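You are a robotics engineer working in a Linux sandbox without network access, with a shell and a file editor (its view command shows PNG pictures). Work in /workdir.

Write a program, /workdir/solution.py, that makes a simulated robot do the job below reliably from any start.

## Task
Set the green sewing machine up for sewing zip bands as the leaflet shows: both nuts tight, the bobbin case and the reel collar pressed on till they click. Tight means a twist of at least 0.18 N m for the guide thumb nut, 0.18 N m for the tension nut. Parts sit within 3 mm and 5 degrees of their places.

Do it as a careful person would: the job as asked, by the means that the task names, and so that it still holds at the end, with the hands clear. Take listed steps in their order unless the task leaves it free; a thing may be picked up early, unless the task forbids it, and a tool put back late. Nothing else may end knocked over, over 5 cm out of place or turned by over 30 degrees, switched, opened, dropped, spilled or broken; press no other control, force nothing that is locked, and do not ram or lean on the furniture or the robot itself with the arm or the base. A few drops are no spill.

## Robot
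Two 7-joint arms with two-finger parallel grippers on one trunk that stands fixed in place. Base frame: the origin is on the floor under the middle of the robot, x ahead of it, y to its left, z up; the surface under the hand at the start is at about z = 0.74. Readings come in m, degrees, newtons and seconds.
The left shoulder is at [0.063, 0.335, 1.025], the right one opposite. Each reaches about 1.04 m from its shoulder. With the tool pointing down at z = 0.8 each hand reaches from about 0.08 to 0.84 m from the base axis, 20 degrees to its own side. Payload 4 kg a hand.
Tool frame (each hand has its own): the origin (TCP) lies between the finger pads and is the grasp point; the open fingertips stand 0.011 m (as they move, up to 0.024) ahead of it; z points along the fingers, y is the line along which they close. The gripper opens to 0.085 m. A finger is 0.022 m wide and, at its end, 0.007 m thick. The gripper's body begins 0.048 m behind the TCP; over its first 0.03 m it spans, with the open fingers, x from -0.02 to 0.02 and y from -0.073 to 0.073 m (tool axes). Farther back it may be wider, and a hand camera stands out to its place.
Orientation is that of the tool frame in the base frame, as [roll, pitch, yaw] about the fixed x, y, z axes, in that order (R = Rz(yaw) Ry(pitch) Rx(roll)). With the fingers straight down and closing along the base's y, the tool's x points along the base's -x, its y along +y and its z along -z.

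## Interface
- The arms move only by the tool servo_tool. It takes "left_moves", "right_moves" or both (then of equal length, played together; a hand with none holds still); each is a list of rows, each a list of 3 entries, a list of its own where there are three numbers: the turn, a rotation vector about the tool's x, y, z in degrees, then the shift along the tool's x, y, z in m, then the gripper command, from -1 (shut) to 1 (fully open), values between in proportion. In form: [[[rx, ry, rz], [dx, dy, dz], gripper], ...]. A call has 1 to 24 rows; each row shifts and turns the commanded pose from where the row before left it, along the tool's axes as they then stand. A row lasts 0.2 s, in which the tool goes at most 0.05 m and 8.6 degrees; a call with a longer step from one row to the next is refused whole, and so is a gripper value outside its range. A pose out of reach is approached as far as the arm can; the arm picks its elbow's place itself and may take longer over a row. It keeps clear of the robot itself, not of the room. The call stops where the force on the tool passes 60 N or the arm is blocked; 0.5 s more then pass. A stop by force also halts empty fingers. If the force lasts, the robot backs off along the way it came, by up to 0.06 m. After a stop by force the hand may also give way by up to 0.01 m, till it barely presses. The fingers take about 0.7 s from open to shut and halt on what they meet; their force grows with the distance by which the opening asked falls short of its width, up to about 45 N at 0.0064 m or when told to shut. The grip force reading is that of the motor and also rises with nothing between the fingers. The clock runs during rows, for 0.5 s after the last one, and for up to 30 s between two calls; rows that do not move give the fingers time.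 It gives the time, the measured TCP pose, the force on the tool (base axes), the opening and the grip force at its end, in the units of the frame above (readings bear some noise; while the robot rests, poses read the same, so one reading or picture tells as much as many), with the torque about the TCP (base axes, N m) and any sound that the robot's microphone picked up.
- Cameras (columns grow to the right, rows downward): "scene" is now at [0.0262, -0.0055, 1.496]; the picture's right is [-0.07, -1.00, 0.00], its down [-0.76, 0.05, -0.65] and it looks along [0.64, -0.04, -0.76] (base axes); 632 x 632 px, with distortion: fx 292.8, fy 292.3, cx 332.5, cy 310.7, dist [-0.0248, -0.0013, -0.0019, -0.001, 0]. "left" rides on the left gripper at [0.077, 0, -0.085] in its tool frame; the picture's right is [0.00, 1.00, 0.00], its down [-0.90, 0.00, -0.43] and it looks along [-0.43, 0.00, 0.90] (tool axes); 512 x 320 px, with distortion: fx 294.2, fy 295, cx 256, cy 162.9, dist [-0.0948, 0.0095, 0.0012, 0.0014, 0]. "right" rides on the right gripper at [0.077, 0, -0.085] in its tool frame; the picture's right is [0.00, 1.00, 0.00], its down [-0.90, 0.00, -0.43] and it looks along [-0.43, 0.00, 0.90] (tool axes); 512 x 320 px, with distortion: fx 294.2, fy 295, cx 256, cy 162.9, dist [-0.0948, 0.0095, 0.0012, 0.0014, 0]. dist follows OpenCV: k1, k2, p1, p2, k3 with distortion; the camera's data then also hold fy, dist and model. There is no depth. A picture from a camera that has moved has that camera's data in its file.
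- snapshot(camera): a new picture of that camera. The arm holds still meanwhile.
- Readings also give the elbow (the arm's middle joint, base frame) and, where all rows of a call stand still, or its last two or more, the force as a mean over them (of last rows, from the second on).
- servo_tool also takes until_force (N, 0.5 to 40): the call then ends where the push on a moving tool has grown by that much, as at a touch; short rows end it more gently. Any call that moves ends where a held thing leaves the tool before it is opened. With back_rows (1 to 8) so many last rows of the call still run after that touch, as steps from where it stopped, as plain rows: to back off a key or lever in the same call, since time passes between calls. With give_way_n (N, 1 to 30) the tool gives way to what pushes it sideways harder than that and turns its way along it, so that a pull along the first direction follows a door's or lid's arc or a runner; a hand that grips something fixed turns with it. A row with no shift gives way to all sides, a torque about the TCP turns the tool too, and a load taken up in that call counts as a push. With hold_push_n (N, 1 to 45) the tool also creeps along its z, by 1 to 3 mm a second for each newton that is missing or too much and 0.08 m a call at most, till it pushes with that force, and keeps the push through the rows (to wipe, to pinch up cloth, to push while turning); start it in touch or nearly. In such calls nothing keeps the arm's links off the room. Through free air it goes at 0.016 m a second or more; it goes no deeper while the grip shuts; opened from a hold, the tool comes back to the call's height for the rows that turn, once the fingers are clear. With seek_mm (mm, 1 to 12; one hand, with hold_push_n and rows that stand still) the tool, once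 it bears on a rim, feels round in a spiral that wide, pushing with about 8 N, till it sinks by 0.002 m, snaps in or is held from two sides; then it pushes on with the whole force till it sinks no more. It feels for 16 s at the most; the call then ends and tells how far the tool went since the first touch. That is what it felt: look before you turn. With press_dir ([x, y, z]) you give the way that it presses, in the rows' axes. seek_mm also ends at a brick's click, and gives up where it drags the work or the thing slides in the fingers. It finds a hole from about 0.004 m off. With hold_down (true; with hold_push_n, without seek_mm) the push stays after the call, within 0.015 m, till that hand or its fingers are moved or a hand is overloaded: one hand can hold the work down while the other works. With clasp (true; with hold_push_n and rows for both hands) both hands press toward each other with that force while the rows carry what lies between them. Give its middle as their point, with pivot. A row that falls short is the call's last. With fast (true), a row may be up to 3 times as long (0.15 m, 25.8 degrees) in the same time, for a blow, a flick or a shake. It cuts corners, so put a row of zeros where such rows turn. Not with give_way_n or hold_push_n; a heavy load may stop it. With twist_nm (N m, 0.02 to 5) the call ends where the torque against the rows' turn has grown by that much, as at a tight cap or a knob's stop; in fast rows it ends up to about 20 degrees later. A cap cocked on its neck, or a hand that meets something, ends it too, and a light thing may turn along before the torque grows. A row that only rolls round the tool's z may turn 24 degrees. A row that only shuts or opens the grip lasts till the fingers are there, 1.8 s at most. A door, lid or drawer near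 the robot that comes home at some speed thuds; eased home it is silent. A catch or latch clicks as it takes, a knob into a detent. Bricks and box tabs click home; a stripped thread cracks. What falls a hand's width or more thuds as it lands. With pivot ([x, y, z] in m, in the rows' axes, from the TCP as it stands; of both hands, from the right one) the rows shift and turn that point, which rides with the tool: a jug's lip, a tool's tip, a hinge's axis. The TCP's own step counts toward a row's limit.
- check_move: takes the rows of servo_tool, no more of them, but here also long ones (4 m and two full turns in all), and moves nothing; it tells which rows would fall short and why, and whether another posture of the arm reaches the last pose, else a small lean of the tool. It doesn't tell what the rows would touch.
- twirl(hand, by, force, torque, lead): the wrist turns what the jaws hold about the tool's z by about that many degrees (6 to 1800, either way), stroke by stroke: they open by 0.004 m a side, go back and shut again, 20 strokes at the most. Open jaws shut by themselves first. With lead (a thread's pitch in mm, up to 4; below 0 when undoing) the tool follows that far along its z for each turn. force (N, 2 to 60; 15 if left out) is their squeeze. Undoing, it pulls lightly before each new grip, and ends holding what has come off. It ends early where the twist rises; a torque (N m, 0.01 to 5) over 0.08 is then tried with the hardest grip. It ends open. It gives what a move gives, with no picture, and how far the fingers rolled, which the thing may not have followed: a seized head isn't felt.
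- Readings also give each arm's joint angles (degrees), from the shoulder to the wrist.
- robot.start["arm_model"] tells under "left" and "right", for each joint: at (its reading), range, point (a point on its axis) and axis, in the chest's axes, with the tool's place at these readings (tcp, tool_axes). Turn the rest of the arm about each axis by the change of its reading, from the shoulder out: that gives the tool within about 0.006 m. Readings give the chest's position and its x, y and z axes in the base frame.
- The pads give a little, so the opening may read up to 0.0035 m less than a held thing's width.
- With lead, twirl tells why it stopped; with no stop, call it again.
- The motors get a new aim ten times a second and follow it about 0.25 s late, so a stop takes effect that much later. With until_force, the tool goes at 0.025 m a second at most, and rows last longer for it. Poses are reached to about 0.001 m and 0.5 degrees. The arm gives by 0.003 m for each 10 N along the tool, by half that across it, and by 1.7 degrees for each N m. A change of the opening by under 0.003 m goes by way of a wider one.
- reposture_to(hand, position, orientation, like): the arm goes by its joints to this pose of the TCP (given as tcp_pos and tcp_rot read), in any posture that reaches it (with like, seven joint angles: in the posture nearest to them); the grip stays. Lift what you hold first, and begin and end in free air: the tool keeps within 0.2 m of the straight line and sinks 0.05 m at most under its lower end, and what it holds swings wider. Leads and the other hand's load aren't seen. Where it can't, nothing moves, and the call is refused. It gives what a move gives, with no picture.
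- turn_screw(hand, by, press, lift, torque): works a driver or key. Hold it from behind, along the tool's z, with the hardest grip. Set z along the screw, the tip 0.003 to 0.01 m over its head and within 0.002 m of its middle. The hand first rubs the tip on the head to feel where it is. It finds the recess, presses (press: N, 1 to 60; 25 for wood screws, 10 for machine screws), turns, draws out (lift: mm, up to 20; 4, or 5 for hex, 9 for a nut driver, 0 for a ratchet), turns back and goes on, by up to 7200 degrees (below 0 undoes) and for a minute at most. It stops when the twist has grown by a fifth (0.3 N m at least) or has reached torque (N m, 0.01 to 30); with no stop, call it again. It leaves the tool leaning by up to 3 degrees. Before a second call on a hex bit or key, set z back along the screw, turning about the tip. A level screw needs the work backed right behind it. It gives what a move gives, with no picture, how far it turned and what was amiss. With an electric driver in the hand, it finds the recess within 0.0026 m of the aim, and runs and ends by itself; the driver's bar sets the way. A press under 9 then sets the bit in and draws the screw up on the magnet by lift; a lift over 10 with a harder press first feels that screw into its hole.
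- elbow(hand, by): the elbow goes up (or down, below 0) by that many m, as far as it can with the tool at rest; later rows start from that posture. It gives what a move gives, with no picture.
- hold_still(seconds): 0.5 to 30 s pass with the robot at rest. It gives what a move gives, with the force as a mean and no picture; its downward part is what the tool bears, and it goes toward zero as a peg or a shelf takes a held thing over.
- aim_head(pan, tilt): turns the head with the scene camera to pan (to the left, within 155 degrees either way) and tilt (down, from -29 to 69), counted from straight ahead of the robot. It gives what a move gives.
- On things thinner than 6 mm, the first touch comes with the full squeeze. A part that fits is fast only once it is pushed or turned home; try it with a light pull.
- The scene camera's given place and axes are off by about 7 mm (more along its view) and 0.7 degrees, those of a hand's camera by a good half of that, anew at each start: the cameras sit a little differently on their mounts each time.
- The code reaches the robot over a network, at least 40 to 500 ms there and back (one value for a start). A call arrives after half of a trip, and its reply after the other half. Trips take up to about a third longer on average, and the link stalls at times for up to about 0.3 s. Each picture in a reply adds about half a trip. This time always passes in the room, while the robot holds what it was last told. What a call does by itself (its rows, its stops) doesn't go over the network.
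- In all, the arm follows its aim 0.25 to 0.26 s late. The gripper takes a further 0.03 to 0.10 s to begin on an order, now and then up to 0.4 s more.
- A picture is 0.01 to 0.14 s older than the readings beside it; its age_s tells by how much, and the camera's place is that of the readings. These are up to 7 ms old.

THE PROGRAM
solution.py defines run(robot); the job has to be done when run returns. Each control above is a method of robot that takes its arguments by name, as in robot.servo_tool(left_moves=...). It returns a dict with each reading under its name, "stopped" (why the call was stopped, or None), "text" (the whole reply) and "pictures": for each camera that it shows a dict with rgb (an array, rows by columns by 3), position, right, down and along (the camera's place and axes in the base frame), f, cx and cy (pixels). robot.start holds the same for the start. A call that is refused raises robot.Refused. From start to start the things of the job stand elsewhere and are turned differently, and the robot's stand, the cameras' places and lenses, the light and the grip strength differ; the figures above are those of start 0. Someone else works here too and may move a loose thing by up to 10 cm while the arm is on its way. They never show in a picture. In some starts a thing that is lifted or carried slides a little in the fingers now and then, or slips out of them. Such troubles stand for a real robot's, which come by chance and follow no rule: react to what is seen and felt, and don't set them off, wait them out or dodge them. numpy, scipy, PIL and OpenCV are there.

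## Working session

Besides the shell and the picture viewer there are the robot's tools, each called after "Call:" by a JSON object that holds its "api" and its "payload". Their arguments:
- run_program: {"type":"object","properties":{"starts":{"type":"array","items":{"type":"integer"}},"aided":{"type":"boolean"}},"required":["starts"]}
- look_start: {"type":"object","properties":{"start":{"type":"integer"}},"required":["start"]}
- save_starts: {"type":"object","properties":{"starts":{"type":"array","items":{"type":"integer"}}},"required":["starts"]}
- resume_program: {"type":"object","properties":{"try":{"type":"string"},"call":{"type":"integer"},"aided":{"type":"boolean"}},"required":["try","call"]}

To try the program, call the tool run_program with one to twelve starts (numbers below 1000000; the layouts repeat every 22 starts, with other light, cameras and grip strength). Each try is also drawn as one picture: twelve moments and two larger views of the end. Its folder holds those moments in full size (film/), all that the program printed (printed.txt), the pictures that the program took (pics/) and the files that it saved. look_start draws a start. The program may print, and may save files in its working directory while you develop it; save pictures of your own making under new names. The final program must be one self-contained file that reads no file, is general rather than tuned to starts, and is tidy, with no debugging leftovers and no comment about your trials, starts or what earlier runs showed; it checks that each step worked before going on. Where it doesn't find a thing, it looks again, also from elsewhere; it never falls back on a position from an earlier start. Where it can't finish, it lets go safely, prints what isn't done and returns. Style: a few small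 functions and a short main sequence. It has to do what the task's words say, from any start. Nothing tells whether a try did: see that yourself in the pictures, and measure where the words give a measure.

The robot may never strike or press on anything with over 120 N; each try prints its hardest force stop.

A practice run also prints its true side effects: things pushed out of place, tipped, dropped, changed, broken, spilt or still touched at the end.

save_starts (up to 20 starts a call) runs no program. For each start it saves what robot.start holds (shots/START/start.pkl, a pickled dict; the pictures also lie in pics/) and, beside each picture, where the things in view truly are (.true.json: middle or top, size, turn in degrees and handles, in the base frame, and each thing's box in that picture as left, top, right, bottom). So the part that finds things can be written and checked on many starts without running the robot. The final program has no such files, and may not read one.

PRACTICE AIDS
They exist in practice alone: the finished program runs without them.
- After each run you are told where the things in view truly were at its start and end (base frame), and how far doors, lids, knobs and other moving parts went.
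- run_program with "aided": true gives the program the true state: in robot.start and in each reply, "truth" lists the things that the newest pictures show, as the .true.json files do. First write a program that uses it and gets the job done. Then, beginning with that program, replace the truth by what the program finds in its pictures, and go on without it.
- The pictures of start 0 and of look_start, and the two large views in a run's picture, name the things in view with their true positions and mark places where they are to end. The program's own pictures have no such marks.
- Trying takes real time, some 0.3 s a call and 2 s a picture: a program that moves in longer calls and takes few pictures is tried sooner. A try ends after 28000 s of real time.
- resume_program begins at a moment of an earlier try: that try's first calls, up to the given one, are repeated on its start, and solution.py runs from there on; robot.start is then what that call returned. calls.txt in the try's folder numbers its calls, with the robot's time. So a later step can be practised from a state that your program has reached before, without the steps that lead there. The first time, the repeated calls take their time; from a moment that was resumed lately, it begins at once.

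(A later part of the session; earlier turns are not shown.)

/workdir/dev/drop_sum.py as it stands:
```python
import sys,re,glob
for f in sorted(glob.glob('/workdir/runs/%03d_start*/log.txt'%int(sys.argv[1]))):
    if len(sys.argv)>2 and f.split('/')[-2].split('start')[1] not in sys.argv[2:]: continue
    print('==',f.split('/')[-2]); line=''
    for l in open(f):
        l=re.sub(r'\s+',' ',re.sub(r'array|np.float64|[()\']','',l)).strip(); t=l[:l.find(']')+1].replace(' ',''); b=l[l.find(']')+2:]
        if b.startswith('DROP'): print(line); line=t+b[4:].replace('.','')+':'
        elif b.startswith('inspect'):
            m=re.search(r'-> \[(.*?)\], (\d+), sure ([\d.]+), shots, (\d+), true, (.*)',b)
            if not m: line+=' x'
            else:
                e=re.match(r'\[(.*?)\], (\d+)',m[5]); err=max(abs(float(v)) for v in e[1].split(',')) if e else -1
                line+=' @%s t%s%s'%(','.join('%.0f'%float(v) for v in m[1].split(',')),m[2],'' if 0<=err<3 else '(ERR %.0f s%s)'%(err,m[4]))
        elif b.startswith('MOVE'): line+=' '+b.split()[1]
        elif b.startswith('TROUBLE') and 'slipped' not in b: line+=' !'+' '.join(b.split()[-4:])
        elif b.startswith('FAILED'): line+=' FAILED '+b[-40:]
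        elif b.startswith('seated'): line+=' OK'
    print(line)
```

Call:
{"api": "run_program", "payload": {"starts": [4,6,7,9,10,13,14,17], "aided": true}}

```text
start 4: the program ran to its end; ended at 2587 s after 1230 calls; force stops 0; side effects: none; picture: runs/046_start4/film.png
truly, at the start (base frame, m): large bobbin middle [0.577, 0.365, 0.761], turned -90.0 degrees; bay cover plate middle [0.474, 0.27, 0.747], turned -41.0 degrees; zip guide middle [0.411, -0.321, 0.747], turned 132.0 degrees; tension disc middle [0.577, -0.357, 0.759], turned -90.0 degrees; tension disc middle [0.577, -0.425, 0.759], turned -90.0 degrees; tension spring middle [0.675, 0.21, 0.759], turned 167.0 degrees; cone dish middle [0.717, -0.362, 0.761], turned -90.0 degrees; small thread cone middle [0.905, -0.316, 0.791], turned -55.0 degrees; zip reel middle [0.78, 0.075, 0.755], turned 18.0 degrees; bobbin case middle [0.709, 0.43, 0.746], turned -88.0 degrees; guide thumb nut middle [0.469, -0.072, 0.748], turned 146.0 degrees; tension nut middle [0.748, 0.339, 0.756], turned 92.0 degrees; reel collar middle [0.788, 0.243, 0.746], turned -29.0 degrees; parts block middle [0.647, 0.332, 0.748], turned -90.0 degrees
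truly, at the end (base frame, m): bay cover plate middle [0.642, 0.097, 0.782], turned -90.0 degrees; zip guide middle [0.576, 0.004, 0.783], turned -90.0 degrees; tension disc middle [0.652, -0.034, 0.954], turned 67.0 degrees; tension disc middle [0.653, -0.035, 0.961], turned -68.0 degrees; tension spring middle [0.69, -0.03, 0.783], turned -28.0 degrees; cone dish middle [0.658, -0.251, 0.761], turned -29.0 degrees; small thread cone middle [0.657, -0.252, 0.811], turned -28.0 degrees; zip reel middle [0.603, 0.192, 0.769], turned 105.0 degrees; guide thumb nut middle [0.577, -0.034, 0.795], turned -45.0 degrees; tension nut middle [0.748, 0.339, 0.756], turned 91.0 degrees; reel collar middle [0.602, 0.192, 0.791], turned -91.0 degrees; scrap tray middle [0.617, 0.62, 0.752], turned -90.0 degrees; seat spring middle [0.637, 0.825, 0.821], turned -90.0 degrees; parts block middle [0.647, -0.392, 0.748], turned -90.0 degrees

start 6: the program ran to its end; ended at 5159 s after 1948 calls; force stops 0; side effects: none; picture: runs/046_start6/film.png
truly, at the start (base frame, m): large bobbin middle [0.568, 0.387, 0.761], turned -99.0 degrees; bay cover plate middle [0.7, 0.409, 0.754], turned 51.0 degrees; zip guide middle [0.464, -0.537, 0.747], turned -144.0 degrees; tension disc middle [0.526, -0.352, 0.759], turned -88.0 degrees; tension disc middle [0.528, -0.42, 0.759], turned -88.0 degrees; tension spring middle [0.702, 0.09, 0.749], turned 41.0 degrees; cone dish middle [0.666, -0.352, 0.761], turned -88.0 degrees; small thread cone middle [0.594, -0.534, 0.791], turned 77.0 degrees; bobbin case middle [0.602, 0.196, 0.756], turned 9.0 degrees; guide thumb nut middle [0.859, -0.125, 0.748], turned -144.0 degrees; tension nut middle [0.662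, 0.178, 0.758], turned -28.0 degrees; reel collar middle [0.387, 0.11, 0.746], turned -14.0 degrees; parts block middle [0.597, -0.385, 0.748], turned -88.0 degrees
truly, at the end (base frame, m):

start 7: the program ran to its end; ended at 2952 s after 1352 calls; force stops 0; side effects: zm tension nut is still touched; picture: runs/046_start7/film.png
truly, at the start (base frame, m): large bobbin middle [0.554, 0.317, 0.761], turned -94.0 degrees; bay cover plate middle [0.73, 0.303, 0.755], turned -30.0 degrees; zip guide middle [0.512, -0.314, 0.757], turned 93.0 degrees; tension disc middle [0.501, -0.421, 0.759], turned -93.0 degrees; tension disc middle [0.497, -0.488, 0.759], turned -93.0 degrees; tension spring middle [0.485, 0.38, 0.749], turned -79.0 degrees; cone dish middle [0.64, -0.433, 0.761], turned -93.0 degrees; small thread cone middle [0.785, -0.316, 0.791], turned -132.0 degrees; zip reel middle [0.773, -0.061, 0.755], turned 144.0 degrees; bobbin case middle [0.739, 0.073, 0.746], turned -162.0 degrees; guide thumb nut middle [0.796, -0.475, 0.748], turned -170.0 degrees; tension nut middle [0.402, 0.243, 0.748], turned 133.0 degrees; reel collar middle [0.624, 0.12, 0.756], turned 87.0 degrees; parts block middle [0.622, 0.279, 0.748], turned -94.0 degrees
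truly, at the end (base frame, m): large bobbin middle [0.554, 0.317, 0.761], turned -94.0 degrees; bay cover plate middle [0.73, 0.303, 0.755], turned -30.0 degrees; zip guide middle [0.526, -0.047, 0.783], turned -90.0 degrees; tension disc middle [0.601, -0.085, 0.954], turned 30.0 degrees; tension disc middle [0.602, -0.085, 0.961], turned -97.0 degrees; tension spring middle [0.602, -0.086, 0.974], turned 5.0 degrees; cone dish middle [0.607, -0.303, 0.761], turned -28.0 degrees; small thread cone middle [0.608, -0.303, 0.811], turned -57.0 degrees; zip reel middle [0.553, 0.142, 0.769], turned -114.0 degrees; bobbin case middle [0.57, 0.058, 0.776], turned 114.0 degrees; guide thumb nut middle [0.527, -0.084, 0.795], turned -137.0 degrees; tension nut middle [0.121, 0.3, 0.754], turned 63.0 degrees; reel collar middle [0.552, 0.142, 0.791], turned 71.0 degrees; brass thumb nut middle [0.587, 0.775, 0.86], turned -90.0 degrees; scrap tray middle [0.567, 0.57, 0.752], turned -90.0 degrees; parts block middle [0.569, -0.459, 0.748], turned -93.0 degrees

start 9: the program ran to its end; ended at 4655 s after 1794 calls; force stops 0; side effects: zm disc0 on the floor; picture: runs/046_start9/film.png
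truly, at the start (base frame, m): large bobbin middle [0.491, 0.424, 0.761], turned -83.0 degrees; bay cover plate middle [0.73, 0.347, 0.747], turned 92.0 degrees; tension disc middle [0.527, -0.307, 0.759], turned -90.0 degrees; tension disc middle [0.527, -0.375, 0.759], turned -90.0 degrees; tension spring middle [0.453, 0.233, 0.749], turned -108.0 degrees; cone dish middle [0.667, -0.312, 0.761], turned -90.0 degrees; small thread cone middle [0.536, -0.493, 0.791], turned 33.0 degrees; zip reel middle [0.763, 0.079, 0.755], turned -10.0 degrees; bobbin case middle [0.505, 0.305, 0.746], turned 148.0 degrees; guide thumb nut middle [0.405, -0.306, 0.748], turned -18.0 degrees; tension nut middle [0.729, 0.183, 0.748], turned -103.0 degrees; reel collar middle [0.593, 0.424, 0.754], turned 172.0 degrees
truly, at the end (base frame, m): bay cover plate middle [0.592, 0.148, 0.78], turned -90.0 degrees; zip guide middle [0.527, 0.054, 0.783], turned -90.0 degrees; tension disc middle [0.527, -0.375, 0.759], turned -90.0 degrees; tension spring middle [0.453, 0.233, 0.749], turned -108.0 degrees; cone dish middle [0.607, -0.202, 0.761], turned -41.0 degrees; small thread cone middle [0.607, -0.201, 0.811], turned 55.0 degrees; zip reel middle [0.553, 0.243, 0.769], turned -15.0 degrees; guide thumb nut middle [0.527, 0.016, 0.795], turned -5.0 degrees; tension nut middle [0.729, 0.183, 0.748], turned -103.0 degrees; reel collar middle [0.4, 0.001, 0.746], turned -152.0 degrees; scrap tray middle [0.567, 0.67, 0.752], turned -90.0 degrees; parts block middle [0.564, 0.4, 0.748], turned -83.0 degrees; folded yellow t-shirt middle [0.439, -0.875, 0.771], turned -89.0 degrees; parts block middle [0.597, -0.342, 0.748], turned -90.0 degrees; seat spring middle [0.587,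 0.875, 0.821], turned -90.0 degrees; folded yellow t-shirt middle [0.442, -0.87, 0.75], turned -91.0 degrees

start 10: the program ran to its end; ended at 2382 s after 1179 calls; force stops 0; side effects: none; picture: runs/046_start10/film.png
truly, at the start (base frame, m): large bobbin middle [0.556, 0.308, 0.761], turned -93.0 degrees; bay cover plate middle [0.728, 0.282, 0.755], turned 4.0 degrees; tension disc middle [0.574, -0.437, 0.759], turned -100.0 degrees; tension disc middle [0.563, -0.504, 0.759], turned -100.0 degrees; tension spring middle [0.577, 0.361, 0.749], turned 89.0 degrees; cone dish middle [0.712, -0.465, 0.761], turned -100.0 degrees; small thread cone middle [0.417, -0.361, 0.791], turned 49.0 degrees; zip reel middle [0.784, -0.024, 0.755], turned 177.0 degrees; bobbin case middle [0.435, 0.182, 0.746], turned -145.0 degrees; guide thumb nut middle [0.6, -0.383, 0.748], turned 159.0 degrees; tension nut middle [0.336, 0.26, 0.748], turned -7.0 degrees; reel collar middle [0.445, -0.077, 0.746], turned -80.0 degrees
truly, at the end (base frame, m): bay cover plate middle [0.592, 0.049, 0.78], turned -90.0 degrees; zip guide middle [0.528, -0.046, 0.783], turned -90.0 degrees; tension disc middle [0.601, -0.085, 0.954], turned 75.0 degrees; tension disc middle [0.602, -0.085, 0.961], turned 51.0 degrees; tension spring middle [0.603, -0.086, 0.974], turned -109.0 degrees; cone dish middle [0.607, -0.302, 0.761], turned 76.0 degrees; small thread cone middle [0.607, -0.302, 0.811], turned 61.0 degrees; zip reel middle [0.552, 0.141, 0.769], turned 110.0 degrees; guide thumb nut middle [0.527, -0.084, 0.795], turned 29.0 degrees; tension nut middle [0.602, -0.085, 0.997], turned 137.0 degrees; reel collar middle [0.552, 0.142, 0.791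], turned -10.0 degrees; brass thumb nut middle [0.587, 0.775, 0.86], turned -90.0 degrees; scrap tray middle [0.567, 0.57, 0.752], turned -90.0 degrees; seat spring middle [0.587, 0.775, 0.821], turned -90.0 degrees; parts block middle [0.638, -0.483, 0.748], turned -100.0 degrees; mounting bar middle [0.587, 0.86, 0.862], turned -90.0 degrees

start 13: the program ran to its end; ended at 2170 s after 1055 calls; force stops 0; side effects: none; picture: runs/046_start13/film.png
truly, at the start (base frame, m): large bobbin middle [0.518, 0.303, 0.761], turned -88.0 degrees; bay cover plate middle [0.675, 0.284, 0.755], turned 152.0 degrees; zip guide middle [0.888, -0.204, 0.747], turned 106.0 degrees; tension disc middle [0.552, -0.425, 0.759], turned -86.0 degrees; tension disc middle [0.557, -0.493, 0.759], turned -86.0 degrees; tension spring middle [0.524, 0.375, 0.749], turned 160.0 degrees; cone dish middle [0.692, -0.421, 0.761], turned -86.0 degrees; small thread cone middle [0.785, -0.417, 0.791], turned 174.0 degrees; zip reel middle [0.382, -0.011, 0.755], turned 169.0 degrees; bobbin case middle [0.712, 0.378, 0.746], turned 152.0 degrees; guide thumb nut middle [0.462, -0.498, 0.748], turned 64.0 degrees; tension nut middle [0.535, 0.437, 0.748], turned 37.0 degrees; reel collar middle [0.775, 0.039, 0.746], turned -51.0 degrees; parts block middle [0.589, 0.273, 0.748], turned -88.0 degrees
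truly, at the end (base frame, m): bay cover plate middle [0.592, 0.048, 0.78], turned -90.0 degrees; zip guide middle [0.527, -0.047, 0.783], turned -90.0 degrees; tension disc middle [0.602, -0.085, 0.954], turned -161.0 degrees; tension disc middle [0.601, -0.085, 0.961], turned -88.0 degrees; tension spring middle [0.602, -0.084, 0.974], turned -120.0 degrees; cone dish middle [0.608, -0.302, 0.761], turned 153.0 degrees; small thread cone middle [0.607, -0.302, 0.811], turned -150.0 degrees; zip reel middle [0.553, 0.142, 0.769], turned -94.0 degrees; guide thumb nut middle [0.527, -0.084, 0.795], turned 142.0 degrees; tension nut middle [0.602, -0.085, 0.997], turned 82.0 degrees; reel collar middle [0.552, 0.142, 0.791], turned -88.0 degrees; brass thumb nut middle [0.587, 0.775, 0.86], turned -90.0 degrees; scrap tray middle [0.567, 0.57, 0.752], turned -90.0 degrees; seat spring middle [0.587, 0.775, 0.821], turned -90.0 degrees; parts block middle [0.624, -0.455, 0.748], turned -86.0 degrees; mounting bar middle [0.587, 0.86, 0.862], turned -90.0 degrees

start 14: the program ran to its end; ended at 2123 s after 1031 calls; force stops 0; side effects: zm cover was dropped, not set down; zm cone was dropped, not set down; zm guide was dropped, not set down; picture: runs/046_start14/film.png
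truly, at the start (base frame, m): large bobbin middle [0.537, 0.463, 0.761], turned -94.0 degrees; bay cover plate middle [0.718, 0.411, 0.754], turned -83.0 degrees; tension disc middle [0.595, -0.264, 0.759], turned -107.0 degrees; tension disc middle [0.574, -0.329, 0.759], turned -107.0 degrees; tension spring middle [0.756, 0.312, 0.749], turned -112.0 degrees; cone dish middle [0.727, -0.311, 0.761], turned -107.0 degrees; small thread cone middle [0.805, 0.056, 0.791], turned 99.0 degrees; zip reel middle [0.605, 0.548, 0.755], turned -91.0 degrees; bobbin case middle [0.632, 0.444, 0.754], turned -82.0 degrees; guide thumb nut middle [0.376, -0.253, 0.748], turned 104.0 degrees; tension nut middle [0.625, 0.273, 0.758], turned 171.0 degrees; reel collar middle [0.413, 0.431, 0.746], turned 169.0 degrees
truly, at the end (base frame, m): bay cover plate middle [0.592, 0.198, 0.78], turned -90.0 degrees; zip guide middle [0.526, 0.105, 0.783], turned -90.0 degrees; tension disc middle [0.602, 0.065, 0.954], turned 30.0 degrees; tension disc middle [0.602, 0.065, 0.961], turned -54.0 degrees; tension spring middle [0.601, 0.065, 0.974], turned -21.0 degrees; cone dish middle [0.607, -0.151, 0.761], turned -114.0 degrees; small thread cone middle [0.607, -0.153, 0.811], turned 174.0 degrees; zip reel middle [0.552, 0.293, 0.769], turned -138.0 degrees; guide thumb nut middle [0.527, 0.066, 0.795], turned -38.0 degrees; tension nut middle [0.602, 0.065, 0.997], turned -178.0 degrees; reel collar middle [0.552, 0.292, 0.791], turned -169.0 degrees; scrap tray middle [0.567, 0.72, 0.752], turned -90.0 degrees; folded yellow t-shirt middle [0.439, -0.825, 0.771], turned -89.0 degrees; parts block middle [0.605, 0.426, 0.748], turned -94.0 degrees; folded yellow t-shirt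 middle [0.442, -0.821, 0.75], turned -91.0 degrees

start 17: the program ran to its end; ended at 2560 s after 1162 calls; force stops 0; side effects: none; picture: runs/046_start17/film.png
truly, at the start (base frame, m): large bobbin middle [0.532, 0.369, 0.761], turned -88.0 degrees; bay cover plate middle [0.717, 0.405, 0.754], turned -132.0 degrees; zip guide middle [0.572, -0.467, 0.753], turned -171.0 degrees; tension disc middle [0.405, -0.436, 0.759], turned -57.0 degrees; tension disc middle [0.442, -0.493, 0.759], turned -57.0 degrees; tension spring middle [0.674, 0.262, 0.749], turned -111.0 degrees; cone dish middle [0.526, -0.365, 0.761], turned -57.0 degrees; small thread cone middle [0.793, -0.241, 0.791], turned 62.0 degrees; zip reel middle [0.753, 0.046, 0.755], turned 38.0 degrees; bobbin case middle [0.573, 0.462, 0.746], turned -175.0 degrees; guide thumb nut middle [0.522, -0.245, 0.758], turned -124.0 degrees; tension nut middle [0.631, 0.184, 0.758], turned -179.0 degrees; reel collar middle [0.624, 0.363, 0.754], turned -68.0 degrees
truly, at the end (base frame, m): bay cover plate middle [0.591, 0.098, 0.78], turned -90.0 degrees; zip guide middle [0.527, 0.004, 0.783], turned -90.0 degrees; tension disc middle [0.602, -0.036, 0.961], turned -128.0 degrees; tension spring middle [0.602, -0.036, 0.974], turned -43.0 degrees; cone dish middle [0.606, -0.252, 0.761], turned 97.0 degrees; small thread cone middle [0.607, -0.253, 0.811], turned 52.0 degrees; zip reel middle [0.552, 0.193, 0.769], turned 9.0 degrees; guide thumb nut middle [0.527, -0.034, 0.795], turned -179.0 degrees; tension nut middle [0.602, -0.035, 0.997], turned -58.0 degrees; reel collar middle [0.552, 0.192, 0.791], turned -127.0 degrees; parts block middle [0.483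, -0.428, 0.748], turned -57.0 degrees; scrap tray middle [0.567, 0.62, 0.752], turned -90.0 degrees; seat spring middle [0.587, 0.825, 0.821], turned -90.0 degrees; parts block middle [0.602, 0.338, 0.748], turned -88.0 degrees; mounting bar middle [0.587, 0.91, 0.862], turned -90.0 degrees
```

```bash
cd /workdir && wc -l src/*.py
```

```text
  214 src/a_geometry.py
  241 src/b_camera.py
  396 src/c_parts.py
  268 src/d_arm.py
  138 src/e_bench.py
  111 src/f_stock.py
  367 src/g_handling.py
  105 src/h_main.py
 1840 total
```

```bash
cd /workdir && python dev/drop_sum.py 46 6 9 | cut -c1-220 | head -150
```

```text
== 046_start6
 @601,196,750 t0 fit OK @569,386,756 t0 fit
[272] large bobbin [592 99 824]: @591,98,761 t0 fit OK @700,408,747 t9 set_down
[365] bay cover plate [404 121 847]: x @393,140,750 t15 set_down @399,1,740 t0 fit OK @464,-537,740 t0 fit
[693] zip guide [519 39 841]: @513,6,776 t0 fit OK @886,-170,740 t0 fit
[850] guide thumb nut [520 -33 842]: @544,-37,789 t87 set_down @403,4,753 t89 set_down @399,0,740 t0 fit @528,-420,756 t0 fit
[1137] tension disc [ 603 -33 1033]: x x x x x x x x x x x x x x x x x x x x x x x x x x x x x x FAILED c the tension disc is nowhere to be seen @666,-352,756 t0 fit
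[2378] cone dish [ 608 -253 867]: @619,-328,758 t180 set_down @399,0,770 t89 set_down @399,-0,740 t0 fit OK @594,-534,740 t0 fit
[2655] small thread cone [ 608 -254 932]: @608,-252,760 t0 fit OK @779,-71,740 t0 fit
[2759] zip reel [553 193 848]: @552,192,756 t0 fit OK @388,104,740 t0 fit
[2862] reel collar [524 183 850]: x x x x x x x x @451,155,756 t90 set_down @399,1,755 t88 set_down @403,2,740 t0(ERR -1 s314) fit !go onto its seat @402,101,740 t0 fit !go onto its seat @398,1,740 t0 fit !go onto its se
== 046_start9
 @453,233,740 t0 @504,305,740 t0 fit
[202] bobbin case [548 303 870]: @533,300,754 t159 set_down @398,-1,758 t90 set_down @401,-0,740 t0 fit OK @491,424,756 t0 fit
[515] large bobbin [542 286 870]: @544,339,748 t0 fit OK @730,347,740 t0 fit
[629] bay cover plate [614 189 836]: @621,222,767 t22 set_down @401,-0,740 t0 fit OK @753,-64,740 t0 set_down
[818] zip guide [412 9 815]: @391,-4,740 t0 fit OK @405,-307,740 t0 fit
[936] guide thumb nut [ 464 -150 844]: @422,-124,754 t91 set_down @400,-1,753 t87 set_down @400,-1,740 t0 fit @528,-307,756 t0 fit
[1176] tension disc [ 597 14 1033]: x x x x x x x x x x x x x x x x x x x x x x x x x x x x x x FAILED c the tension disc is nowhere to be seen @667,-312,756 t0 fit OK @536,-492,740 t0 fit
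[2212] small thread cone [ 606 -208 933]: @588,-268,748 t0 fit OK @762,80,740 t0 fit
[2326] zip reel [716 97 939]: @716,98,740 t0 fit OK @594,424,748 t0 fit
[2422] reel collar [571 330 850]: @566,380,753 t21 set_down @400,-0,740 t0(ERR -1 s252) fit !go onto its seat @401,-0,740 t0 fit !go onto its seat @400,0,740 t0(ERR -1 s260) fit !go onto its seat @400,-0,740 t0 fit !go o
```

```bash
cd /workdir && ls runs/046_start6 && cat runs/046_start6/printed.txt | tail -20; grep -n "reel collar" runs/046_start6/log.txt | head; tail -80 runs/046_start6/log.txt | cut -c1-200
```

```text
calls.txt
film
film.png
joints.txt
log.txt
pics
printed.txt
s000.pkl
s001.pkl
s002.pkl
s003.pkl
s004.pkl
s005.pkl
s006.pkl
s007.pkl
s008.pkl
s009.pkl
s010.pkl
s011.pkl
s012.pkl
s013.pkl
s014.pkl
s015.pkl
s016.pkl
s017.pkl
s018.pkl
s019.pkl
s020.pkl
s021.pkl
s022.pkl
s023.pkl
s024.pkl
s025.pkl
s026.pkl
s027.pkl
s028.pkl
s029.pkl
s030.pkl
s031.pkl
s032.pkl
s033.pkl
s034.pkl
s035.pkl
s036.pkl
s037.pkl
s038.pkl
s039.pkl
s040.pkl
s041.pkl
s042.pkl
s043.pkl
s044.pkl
s045.pkl
s046.pkl
s047.pkl
s048.pkl
s049.pkl
s050.pkl
s051.pkl
s052.pkl
s053.pkl
s054.pkl
s055.pkl
s056.pkl
s057.pkl
s058.pkl
s059.pkl
s060.pkl
s061.pkl
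s062.pkl
s063.pkl
s064.pkl
s065.pkl
s066.pkl
s067.pkl
s068.pkl
s069.pkl
s070.pkl
s071.pkl
s072.pkl
s073.pkl
s074.pkl
s075.pkl
s076.pkl
s077.pkl
s078.pkl
s079.pkl
s080.pkl
s081.pkl
s082.pkl
s083.pkl
s084.pkl
s085.pkl
s086.pkl
s087.pkl
s088.pkl
s089.pkl
s090.pkl
s091.pkl
s092.pkl
s093.pkl
s094.pkl
s095.pkl
s096.pkl
s097.pkl
s098.pkl
s099.pkl
s100.pkl
s101.pkl
s102.pkl
s103.pkl
s104.pkl
s105.pkl
s106.pkl
s107.pkl
s108.pkl
s109.pkl
s110.pkl
s111.pkl
s112.pkl
s113.pkl
s114.pkl
s115.pkl
s116.pkl
s117.pkl
s118.pkl
s119.pkl
s120.pkl
s121.pkl
s122.pkl
s123.pkl
s124.pkl
s125.pkl
s126.pkl
s127.pkl
s128.pkl
s129.pkl
s130.pkl
s131.pkl
s132.pkl
s133.pkl
s134.pkl
s135.pkl
s136.pkl
s137.pkl
s138.pkl
s139.pkl
s140.pkl
s141.pkl
s142.pkl
s143.pkl
s144.pkl
s145.pkl
s146.pkl
s147.pkl
s148.pkl
s149.pkl
s150.pkl
s151.pkl
s152.pkl
s153.pkl
s154.pkl
s155.pkl
s156.pkl
s157.pkl
s158.pkl
s159.pkl
s160.pkl
s161.pkl
s162.pkl
s163.pkl
s164.pkl
s165.pkl
s166.pkl
s167.pkl
s168.pkl
s169.pkl
s170.pkl
s171.pkl
s172.pkl
s173.pkl
s174.pkl
s175.pkl
s176.pkl
s177.pkl
s178.pkl
s179.pkl
s180.pkl
s181.pkl
s182.pkl
s183.pkl
s184.pkl
s185.pkl
s186.pkl
s187.pkl
s188.pkl
s189.pkl
s190.pkl
s191.pkl
s192.pkl
s193.pkl
s194.pkl
s195.pkl
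s196.pkl
s197.pkl
s198.pkl
s199.pkl
s200.pkl
s201.pkl
s202.pkl
s203.pkl
s204.pkl
s205.pkl
s206.pkl
s207.pkl
s208.pkl
s209.pkl
s210.pkl
s211.pkl
s212.pkl
s213.pkl
s214.pkl
s215.pkl
s216.pkl
s217.pkl
s218.pkl
s219.pkl
s220.pkl
s221.pkl
s222.pkl
s223.pkl
s224.pkl
s225.pkl
s226.pkl
s227.pkl
s228.pkl
s229.pkl
s230.pkl
s231.pkl
s232.pkl
s233.pkl
s234.pkl
s235.pkl
s236.pkl
s237.pkl
s238.pkl
s239.pkl
s240.pkl
s241.pkl
s242.pkl
s243.pkl
s244.pkl
s245.pkl
s246.pkl
s247.pkl
s248.pkl
s249.pkl
s250.pkl
s251.pkl
s252.pkl
s253.pkl
s254.pkl
s255.pkl
s256.pkl
s257.pkl
s258.pkl
s259.pkl
s260.pkl
s261.pkl
s262.pkl
s263.pkl
s264.pkl
s265.pkl
s266.pkl
s267.pkl
s268.pkl
s269.pkl
s270.pkl
s271.pkl
s272.pkl
s273.pkl
s274.pkl
s275.pkl
s276.pkl
s277.pkl
s278.pkl
s279.pkl
s280.pkl
s281.pkl
s282.pkl
s283.pkl
s284.pkl
s285.pkl
s286.pkl
s287.pkl
s288.pkl
s289.pkl
s290.pkl
s291.pkl
s292.pkl
s293.pkl
s294.pkl
s295.pkl
s296.pkl
s297.pkl
s298.pkl
s299.pkl
s300.pkl
s301.pkl
s302.pkl
s303.pkl
s304.pkl
s305.pkl
s306.pkl
s307.pkl
s308.pkl
s309.pkl
s310.pkl
s311.pkl
s312.pkl
s313.pkl
s314.pkl
s315.pkl
s316.pkl
s317.pkl
s318.pkl
s319.pkl
s320.pkl
s321.pkl
s322.pkl
s323.pkl
s324.pkl
s325.pkl
s326.pkl
s327.pkl
s328.pkl
s329.pkl
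s330.pkl
s331.pkl
s332.pkl
s333.pkl
s334.pkl
s335.pkl
s336.pkl
s337.pkl
s338.pkl
s339.pkl
s340.pkl
s341.pkl
s342.pkl
s343.pkl
s344.pkl
s345.pkl
s346.pkl
s347.pkl
s348.pkl
s349.pkl
s350.pkl
s351.pkl
s352.pkl
s353.pkl
s354.pkl
s355.pkl
s356.pkl
s357.pkl
s358.pkl
s359.pkl
s360.pkl
s361.pkl
s362.pkl
s363.pkl
s364.pkl
s365.pkl
solution.py
229:[2832] inspect reel collar [387. 110. 739.] -> (array([387.7, 103.8, 740. ]), 0, 'sure 0.64', 'shots', 267, 'true', (array([-0.7,  1.2, -0.6]), 0, None))
230:[2832] MOVE fit reel collar left w 27.4 lean -6 tilt 0 [388, 104, 770, 140, -5, 4] 16 0.1 0.0 -> [552, 192, 815, 226, -4, -4] 10 0.0 0.0
232:[2845] hover reel collar support 0.89 [-2.   0.8 -0. ]
234:[2862] DROP reel collar [524. 183. 850.]
235:[2864] TROUBLE reel collar it slipped out of the fingers
236:[2864] PRINT reel collar: it slipped out of the fingers
238:[2866] inspect reel collar [525. 184. 754.] -> None
254:[3201] inspect reel collar [452. 155. 754.] -> (array([451.2, 155.4, 755.7]), 90, 'sure 0.62', 'shots', 308, 'true', (array([ 1.4, -0.4, -1.7]), 90, None))
255:[3201] MOVE set_down reel collar left w 27.4 lean -70 tilt 90 [454, 154, 771, 144, -16, 12] 16 0.0 0.0 -> [407, 7, 769, 45, 14, 14] 10 0.0 0.0
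256:[3213] hover reel collar support 0.55 [ 1.4 -2.1 -0. ]
[4550] TROUBLE reel collar it does not go onto its seat
[4550] PRINT reel collar: it does not go onto its seat
[4576] REACH row 1 [11.4, 32.4, -25.3, 119.8, -4.9, 17.2, 52.9] [-31.7, 14.2, 3.4, 87.4, -0.9, 78.7, 35.3] [0.3934, 0.0447, 0.8278] [0.4, -0.5599, 1.0599]
[4586] inspect reel collar [400.   2. 740.] -> (array([399.2,   2.4, 740. ]), 0, 'sure 0.79', 'shots', 350, 'true', (array([ 0.8, -0.4, -0.6]), 180, None))
[4586] MOVE fit reel collar left w 27.4 lean 0 tilt 0 [399, 2, 769, 160, 0, 0] 16 0.2 0.0 -> [552, 192, 814, 226, 0, 0] 10 0.0 0.0
[4598] hover reel collar support 0.85 [ 0.2 -1.  -0. ]
[4607] gripped off [ 0.6 -0.8  0.4] opening 0.5 [ 0.1  0.  -0.1]
[4618] REACH row 1 [30.7, 40.7, 25.4, 90.7, -20.8, 53.1, -44.5] [-31.7, 14.2, 3.4, 87.4, -0.9, 78.7, 35.3] [0.5521, 0.1933, 0.8429] [0.4, -0.5599, 1.0599]
[4621] in hand reel collar shot 353 support 0.50 [-0.   0.5  0.2] tilt 2.0 true (array([ 0.6, -0.4, -0.2]), 179, None)
[4625] lowered 3 short -1.2 [-0.2  0.2  1. ] []
[4627] pressed short -1.1 [ 0.6 -0.1  0.8] []
[4646] sought short -1.3 [0.1 0.3] None []
[4649] pressed short -1.5 [-4.6 -8.6  4.6] []
[4668] sought short -1.4 [0.4 0.4] None []
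[4670] pressed short -1.5 [-3.9 -7.8  5. ] []
[4678] sought short -1.2 [-0.5 -0.8] stopped in row 3 (left hand): it sank and bears again, or is held from two sides; the commanded pose is now the measured one []
[4680] pressed short -1.3 [0.  0.5 3.9] []
[4688] sought short -1.3 [0.4 0.1] stopped in row 3 (left hand): it sank and bears again, or is held from two sides; the commanded pose is now the measured one []
[4688] TROUBLE reel collar it does not go onto its seat
[4688] PRINT reel collar: it does not go onto its seat
[4698] REACH row 1 [54.8, 38.3, 17.1, 99.9, -15.3, 44.0, -121.6] [-31.7, 14.2, 3.4, 87.4, -0.9, 78.7, 35.3] [0.4007, 0.0035, 0.8176] [0.4, -0.5599, 1.0599]
[4722] inspect reel collar [400.  -2. 740.] -> (array([400.5,  -2.6, 740. ]), 0, 'sure 0.75', 'shots', 354, 'true', None)
[4722] MOVE fit reel collar left w 27.4 lean 0 tilt 0 [400, -3, 769, 71, 0, 0] 16 0.2 0.0 -> [552, 192, 814, 226, 0, 0] 10 0.0 0.0
[4737] REACH row 1 [34.6, 39.8, -14.9, 98.2, 13.7, 43.7, 52.7] [-31.6, 14.2, 3.4, 87.4, -0.9, 78.7, 35.3] [0.4002, -0.0033, 0.8135] [0.4, -0.5599, 1.0599]
[4738] hover reel collar support 0.85 [-1.4  1.4 -0. ]
[4747] gripped off [ 1.  -0.   0.8] opening 0.6 [-0.1 -0.2  0.1]
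[4760] REACH row 1 [26.9, 39.7, 18.2, 90.4, -14.4, 52.2, -50.4] [-31.7, 14.3, 3.4, 87.4, -0.9, 78.7, 35.3] [0.5512, 0.1916, 0.8445] [0.4, -0.5599, 1.0598]
[4763] in hand reel collar shot 357 support 0.51 [-0.6  0.5 -0. ] tilt 1.5 true (array([ 0.6,  0.3, -0. ]), 180, None)
[4767] lowered 3 short -1.3 [-0.1 -0.2  0. ] []
[4770] pressed short -1.3 [-1.6 -0.2  4.2] []
[4788] sought short -1.1 [ 0.3 -0.7] None []
[4791] pressed short -1.1 [1.5 0.8 4.9] []
[4810] sought short -0.6 [-0.7  0.3] None []
[4812] pressed short -1.1 [ 2.1 -0.4 -0.4] []
[4831] sought short -0.9 [ 0.7 -0.2] None []
[4834] pressed short -1.0 [-2.8  1.7  7.1] []
[4852] sought short -1.3 [-0.6  0.6] None []
[4852] TROUBLE reel collar it does not go onto its seat
[4852] PRINT reel collar: it does not go onto its seat
[4862] REACH row 1 [58.4, 39.5, 22.1, 99.8, -19.6, 44.6, -117.8] [-31.6, 14.2, 3.5, 87.4, -0.9, 78.7, 35.3] [0.4006, 0.0012, 0.8135] [0.3998, -0.5599, 1.0598]
[4877] REACH row 1 [71.4, 44.8, 19.5, 87.6, 5.0, 58.2, -119.1] [-31.6, 14.2, 3.5, 87.4, -0.9, 78.7, 35.3] [0.3781, -0.0373, 0.8295] [0.3998, -0.5599, 1.0598]
[4886] inspect reel collar [401.  -0. 740.] -> (array([401.4,  -1.2, 740. ]), 0, 'sure 0.82', 'shots', 358, 'true', None)
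[4886] MOVE fit reel collar left w 27.4 lean 0 tilt 0 [401, -1, 769, 72, 0, 0] 16 0.2 0.0 -> [552, 192, 814, 226, 0, 0] 10 0.0 0.0
[4902] REACH row 1 [31.5, 40.6, -19.1, 98.1, 17.3, 44.3, 49.7] [-31.6, 14.2, 3.5, 87.4, -0.9, 78.7, 35.3] [0.4016, -0.0014, 0.8127] [0.3998, -0.5599, 1.0598]
[4903] hover reel collar support 0.88 [-1.6  1.6 -0. ]
[4913] gripped off [-0.2  0.1  0.2] opening 0.0 [-0.   0.2 -0.1]
[4926] REACH row 1 [20.9, 39.0, 8.8, 89.9, -7.1, 51.6, -56.3] [-31.6, 14.3, 3.5, 87.4, -0.9, 78.7, 35.3] [0.5513, 0.1927, 0.8461] [0.3998, -0.5599, 1.0597]
[4930] in hand reel collar shot 361 support 0.50 [-0.6  0.5  0.1] tilt 2.1 true (array([ 0.4, -0.3,  0.8]), 180, None)
[4933] lowered 3 short -0.7 [ 0.3 -0.4 -0.4] []
[4936] pressed short -0.9 [ 0.8 -0.9 -0.9] []
[4955] sought short 0.1 [ 0.5 -0.5] None []
[4957] pressed short -0.8 [0.  2.  0.8] []
[4976] sought short -0.8 [-0.2  0.8] None []
[4979] pressed short -0.8 [ 0.7 -0.6  4.8] []
[4987] sought short -0.6 [0.9 0.4] stopped in row 3 (left hand): it sank and bears again, or is held from two sides; the commanded pose is now the measured one []
[4990] pressed short -0.7 [0.2 1.4 3.2] []
[4997] sought short -0.7 [-0.3  0.5] stopped in row 3 (left hand): it sank and bears again, or is held from two sides; the commanded pose is now the measured one []
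[4997] TROUBLE reel collar it does not go onto its seat
[4997] PRINT reel collar: it does not go onto its seat
[5023] REACH row 1 [16.1, 31.4, -19.1, 120.1, -17.5, 17.2, 64.6] [-31.6, 14.2, 3.5, 87.4, -0.9, 78.7, 35.3] [0.393, 0.0414, 0.8272] [0.3998, -0.5599, 1.0598]
[5033] inspect reel collar [399.  -1. 740.] -> (array([398.4,  -0. , 740. ]), 0, 'sure 0.80', 'shots', 362, 'true', (array([ 0.6,  0. , -0.6]), 180, None))
[5033] MOVE fit reel collar left w 27.4 lean 0 tilt 0 [398, 0, 769, 156, 0, 0] 16 0.2 0.0 -> [552, 192, 814, 226, 0, 0] 10 0.0 0.0
[5044] hover reel collar support 0.84 [ 0. -1. -0.]
[5052] gripped off [-1.4 -0.3  0.1] opening 0.1 [ 0.  -0.1  0.2]
[5063] REACH row 1 [20.4, 39.2, 8.1, 89.7, -6.4, 51.7, -56.3] [-31.6, 14.3, 3.5, 87.4, -0.9, 78.7, 35.3] [0.552, 0.1931, 0.8449] [0.3998, -0.5599, 1.0597]
[5067] in hand reel collar shot 365 support 0.54 [-0.   0.5  0.1] tilt 1.6 true (array([ 0. , -0. ,  0.9]), 180, None)
[5070] lowered 3 short -0.8 [0.1 1.4 0. ] []
[5073] pressed short -0.8 [-1.2  2.7  2.4] []
[5092] sought short -1.1 [-0.8 -0.2] None []
[5094] pressed short -1.1 [ 3.2 -1.4  1.5] []
[5102] sought short -0.9 [-0.4 -0. ] stopped in row 3 (left hand): it sank and bears again, or is held from two sides; the commanded pose is now the measured one []
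[5105] pressed short -1.0 [-0.9 -2.3  2.8] []
[5112] sought short -0.8 [-0.5  0.1] stopped in row 3 (left hand): it sank and bears again, or is held from two sides; the commanded pose is now the measured one []
[5114] pressed short -0.8 [ 0.  -0.1  1.1] []
[5133] sought short -1.1 [0.7 0.1] None []
[5133] TROUBLE reel collar it does not go onto its seat
[5133] PRINT reel collar: it does not go onto its seat
[5133] FAILED reel collar the reel collar could not be fitted: it does not go onto its seat
[5133] PRINT All parts are in place.
[5159] END
```

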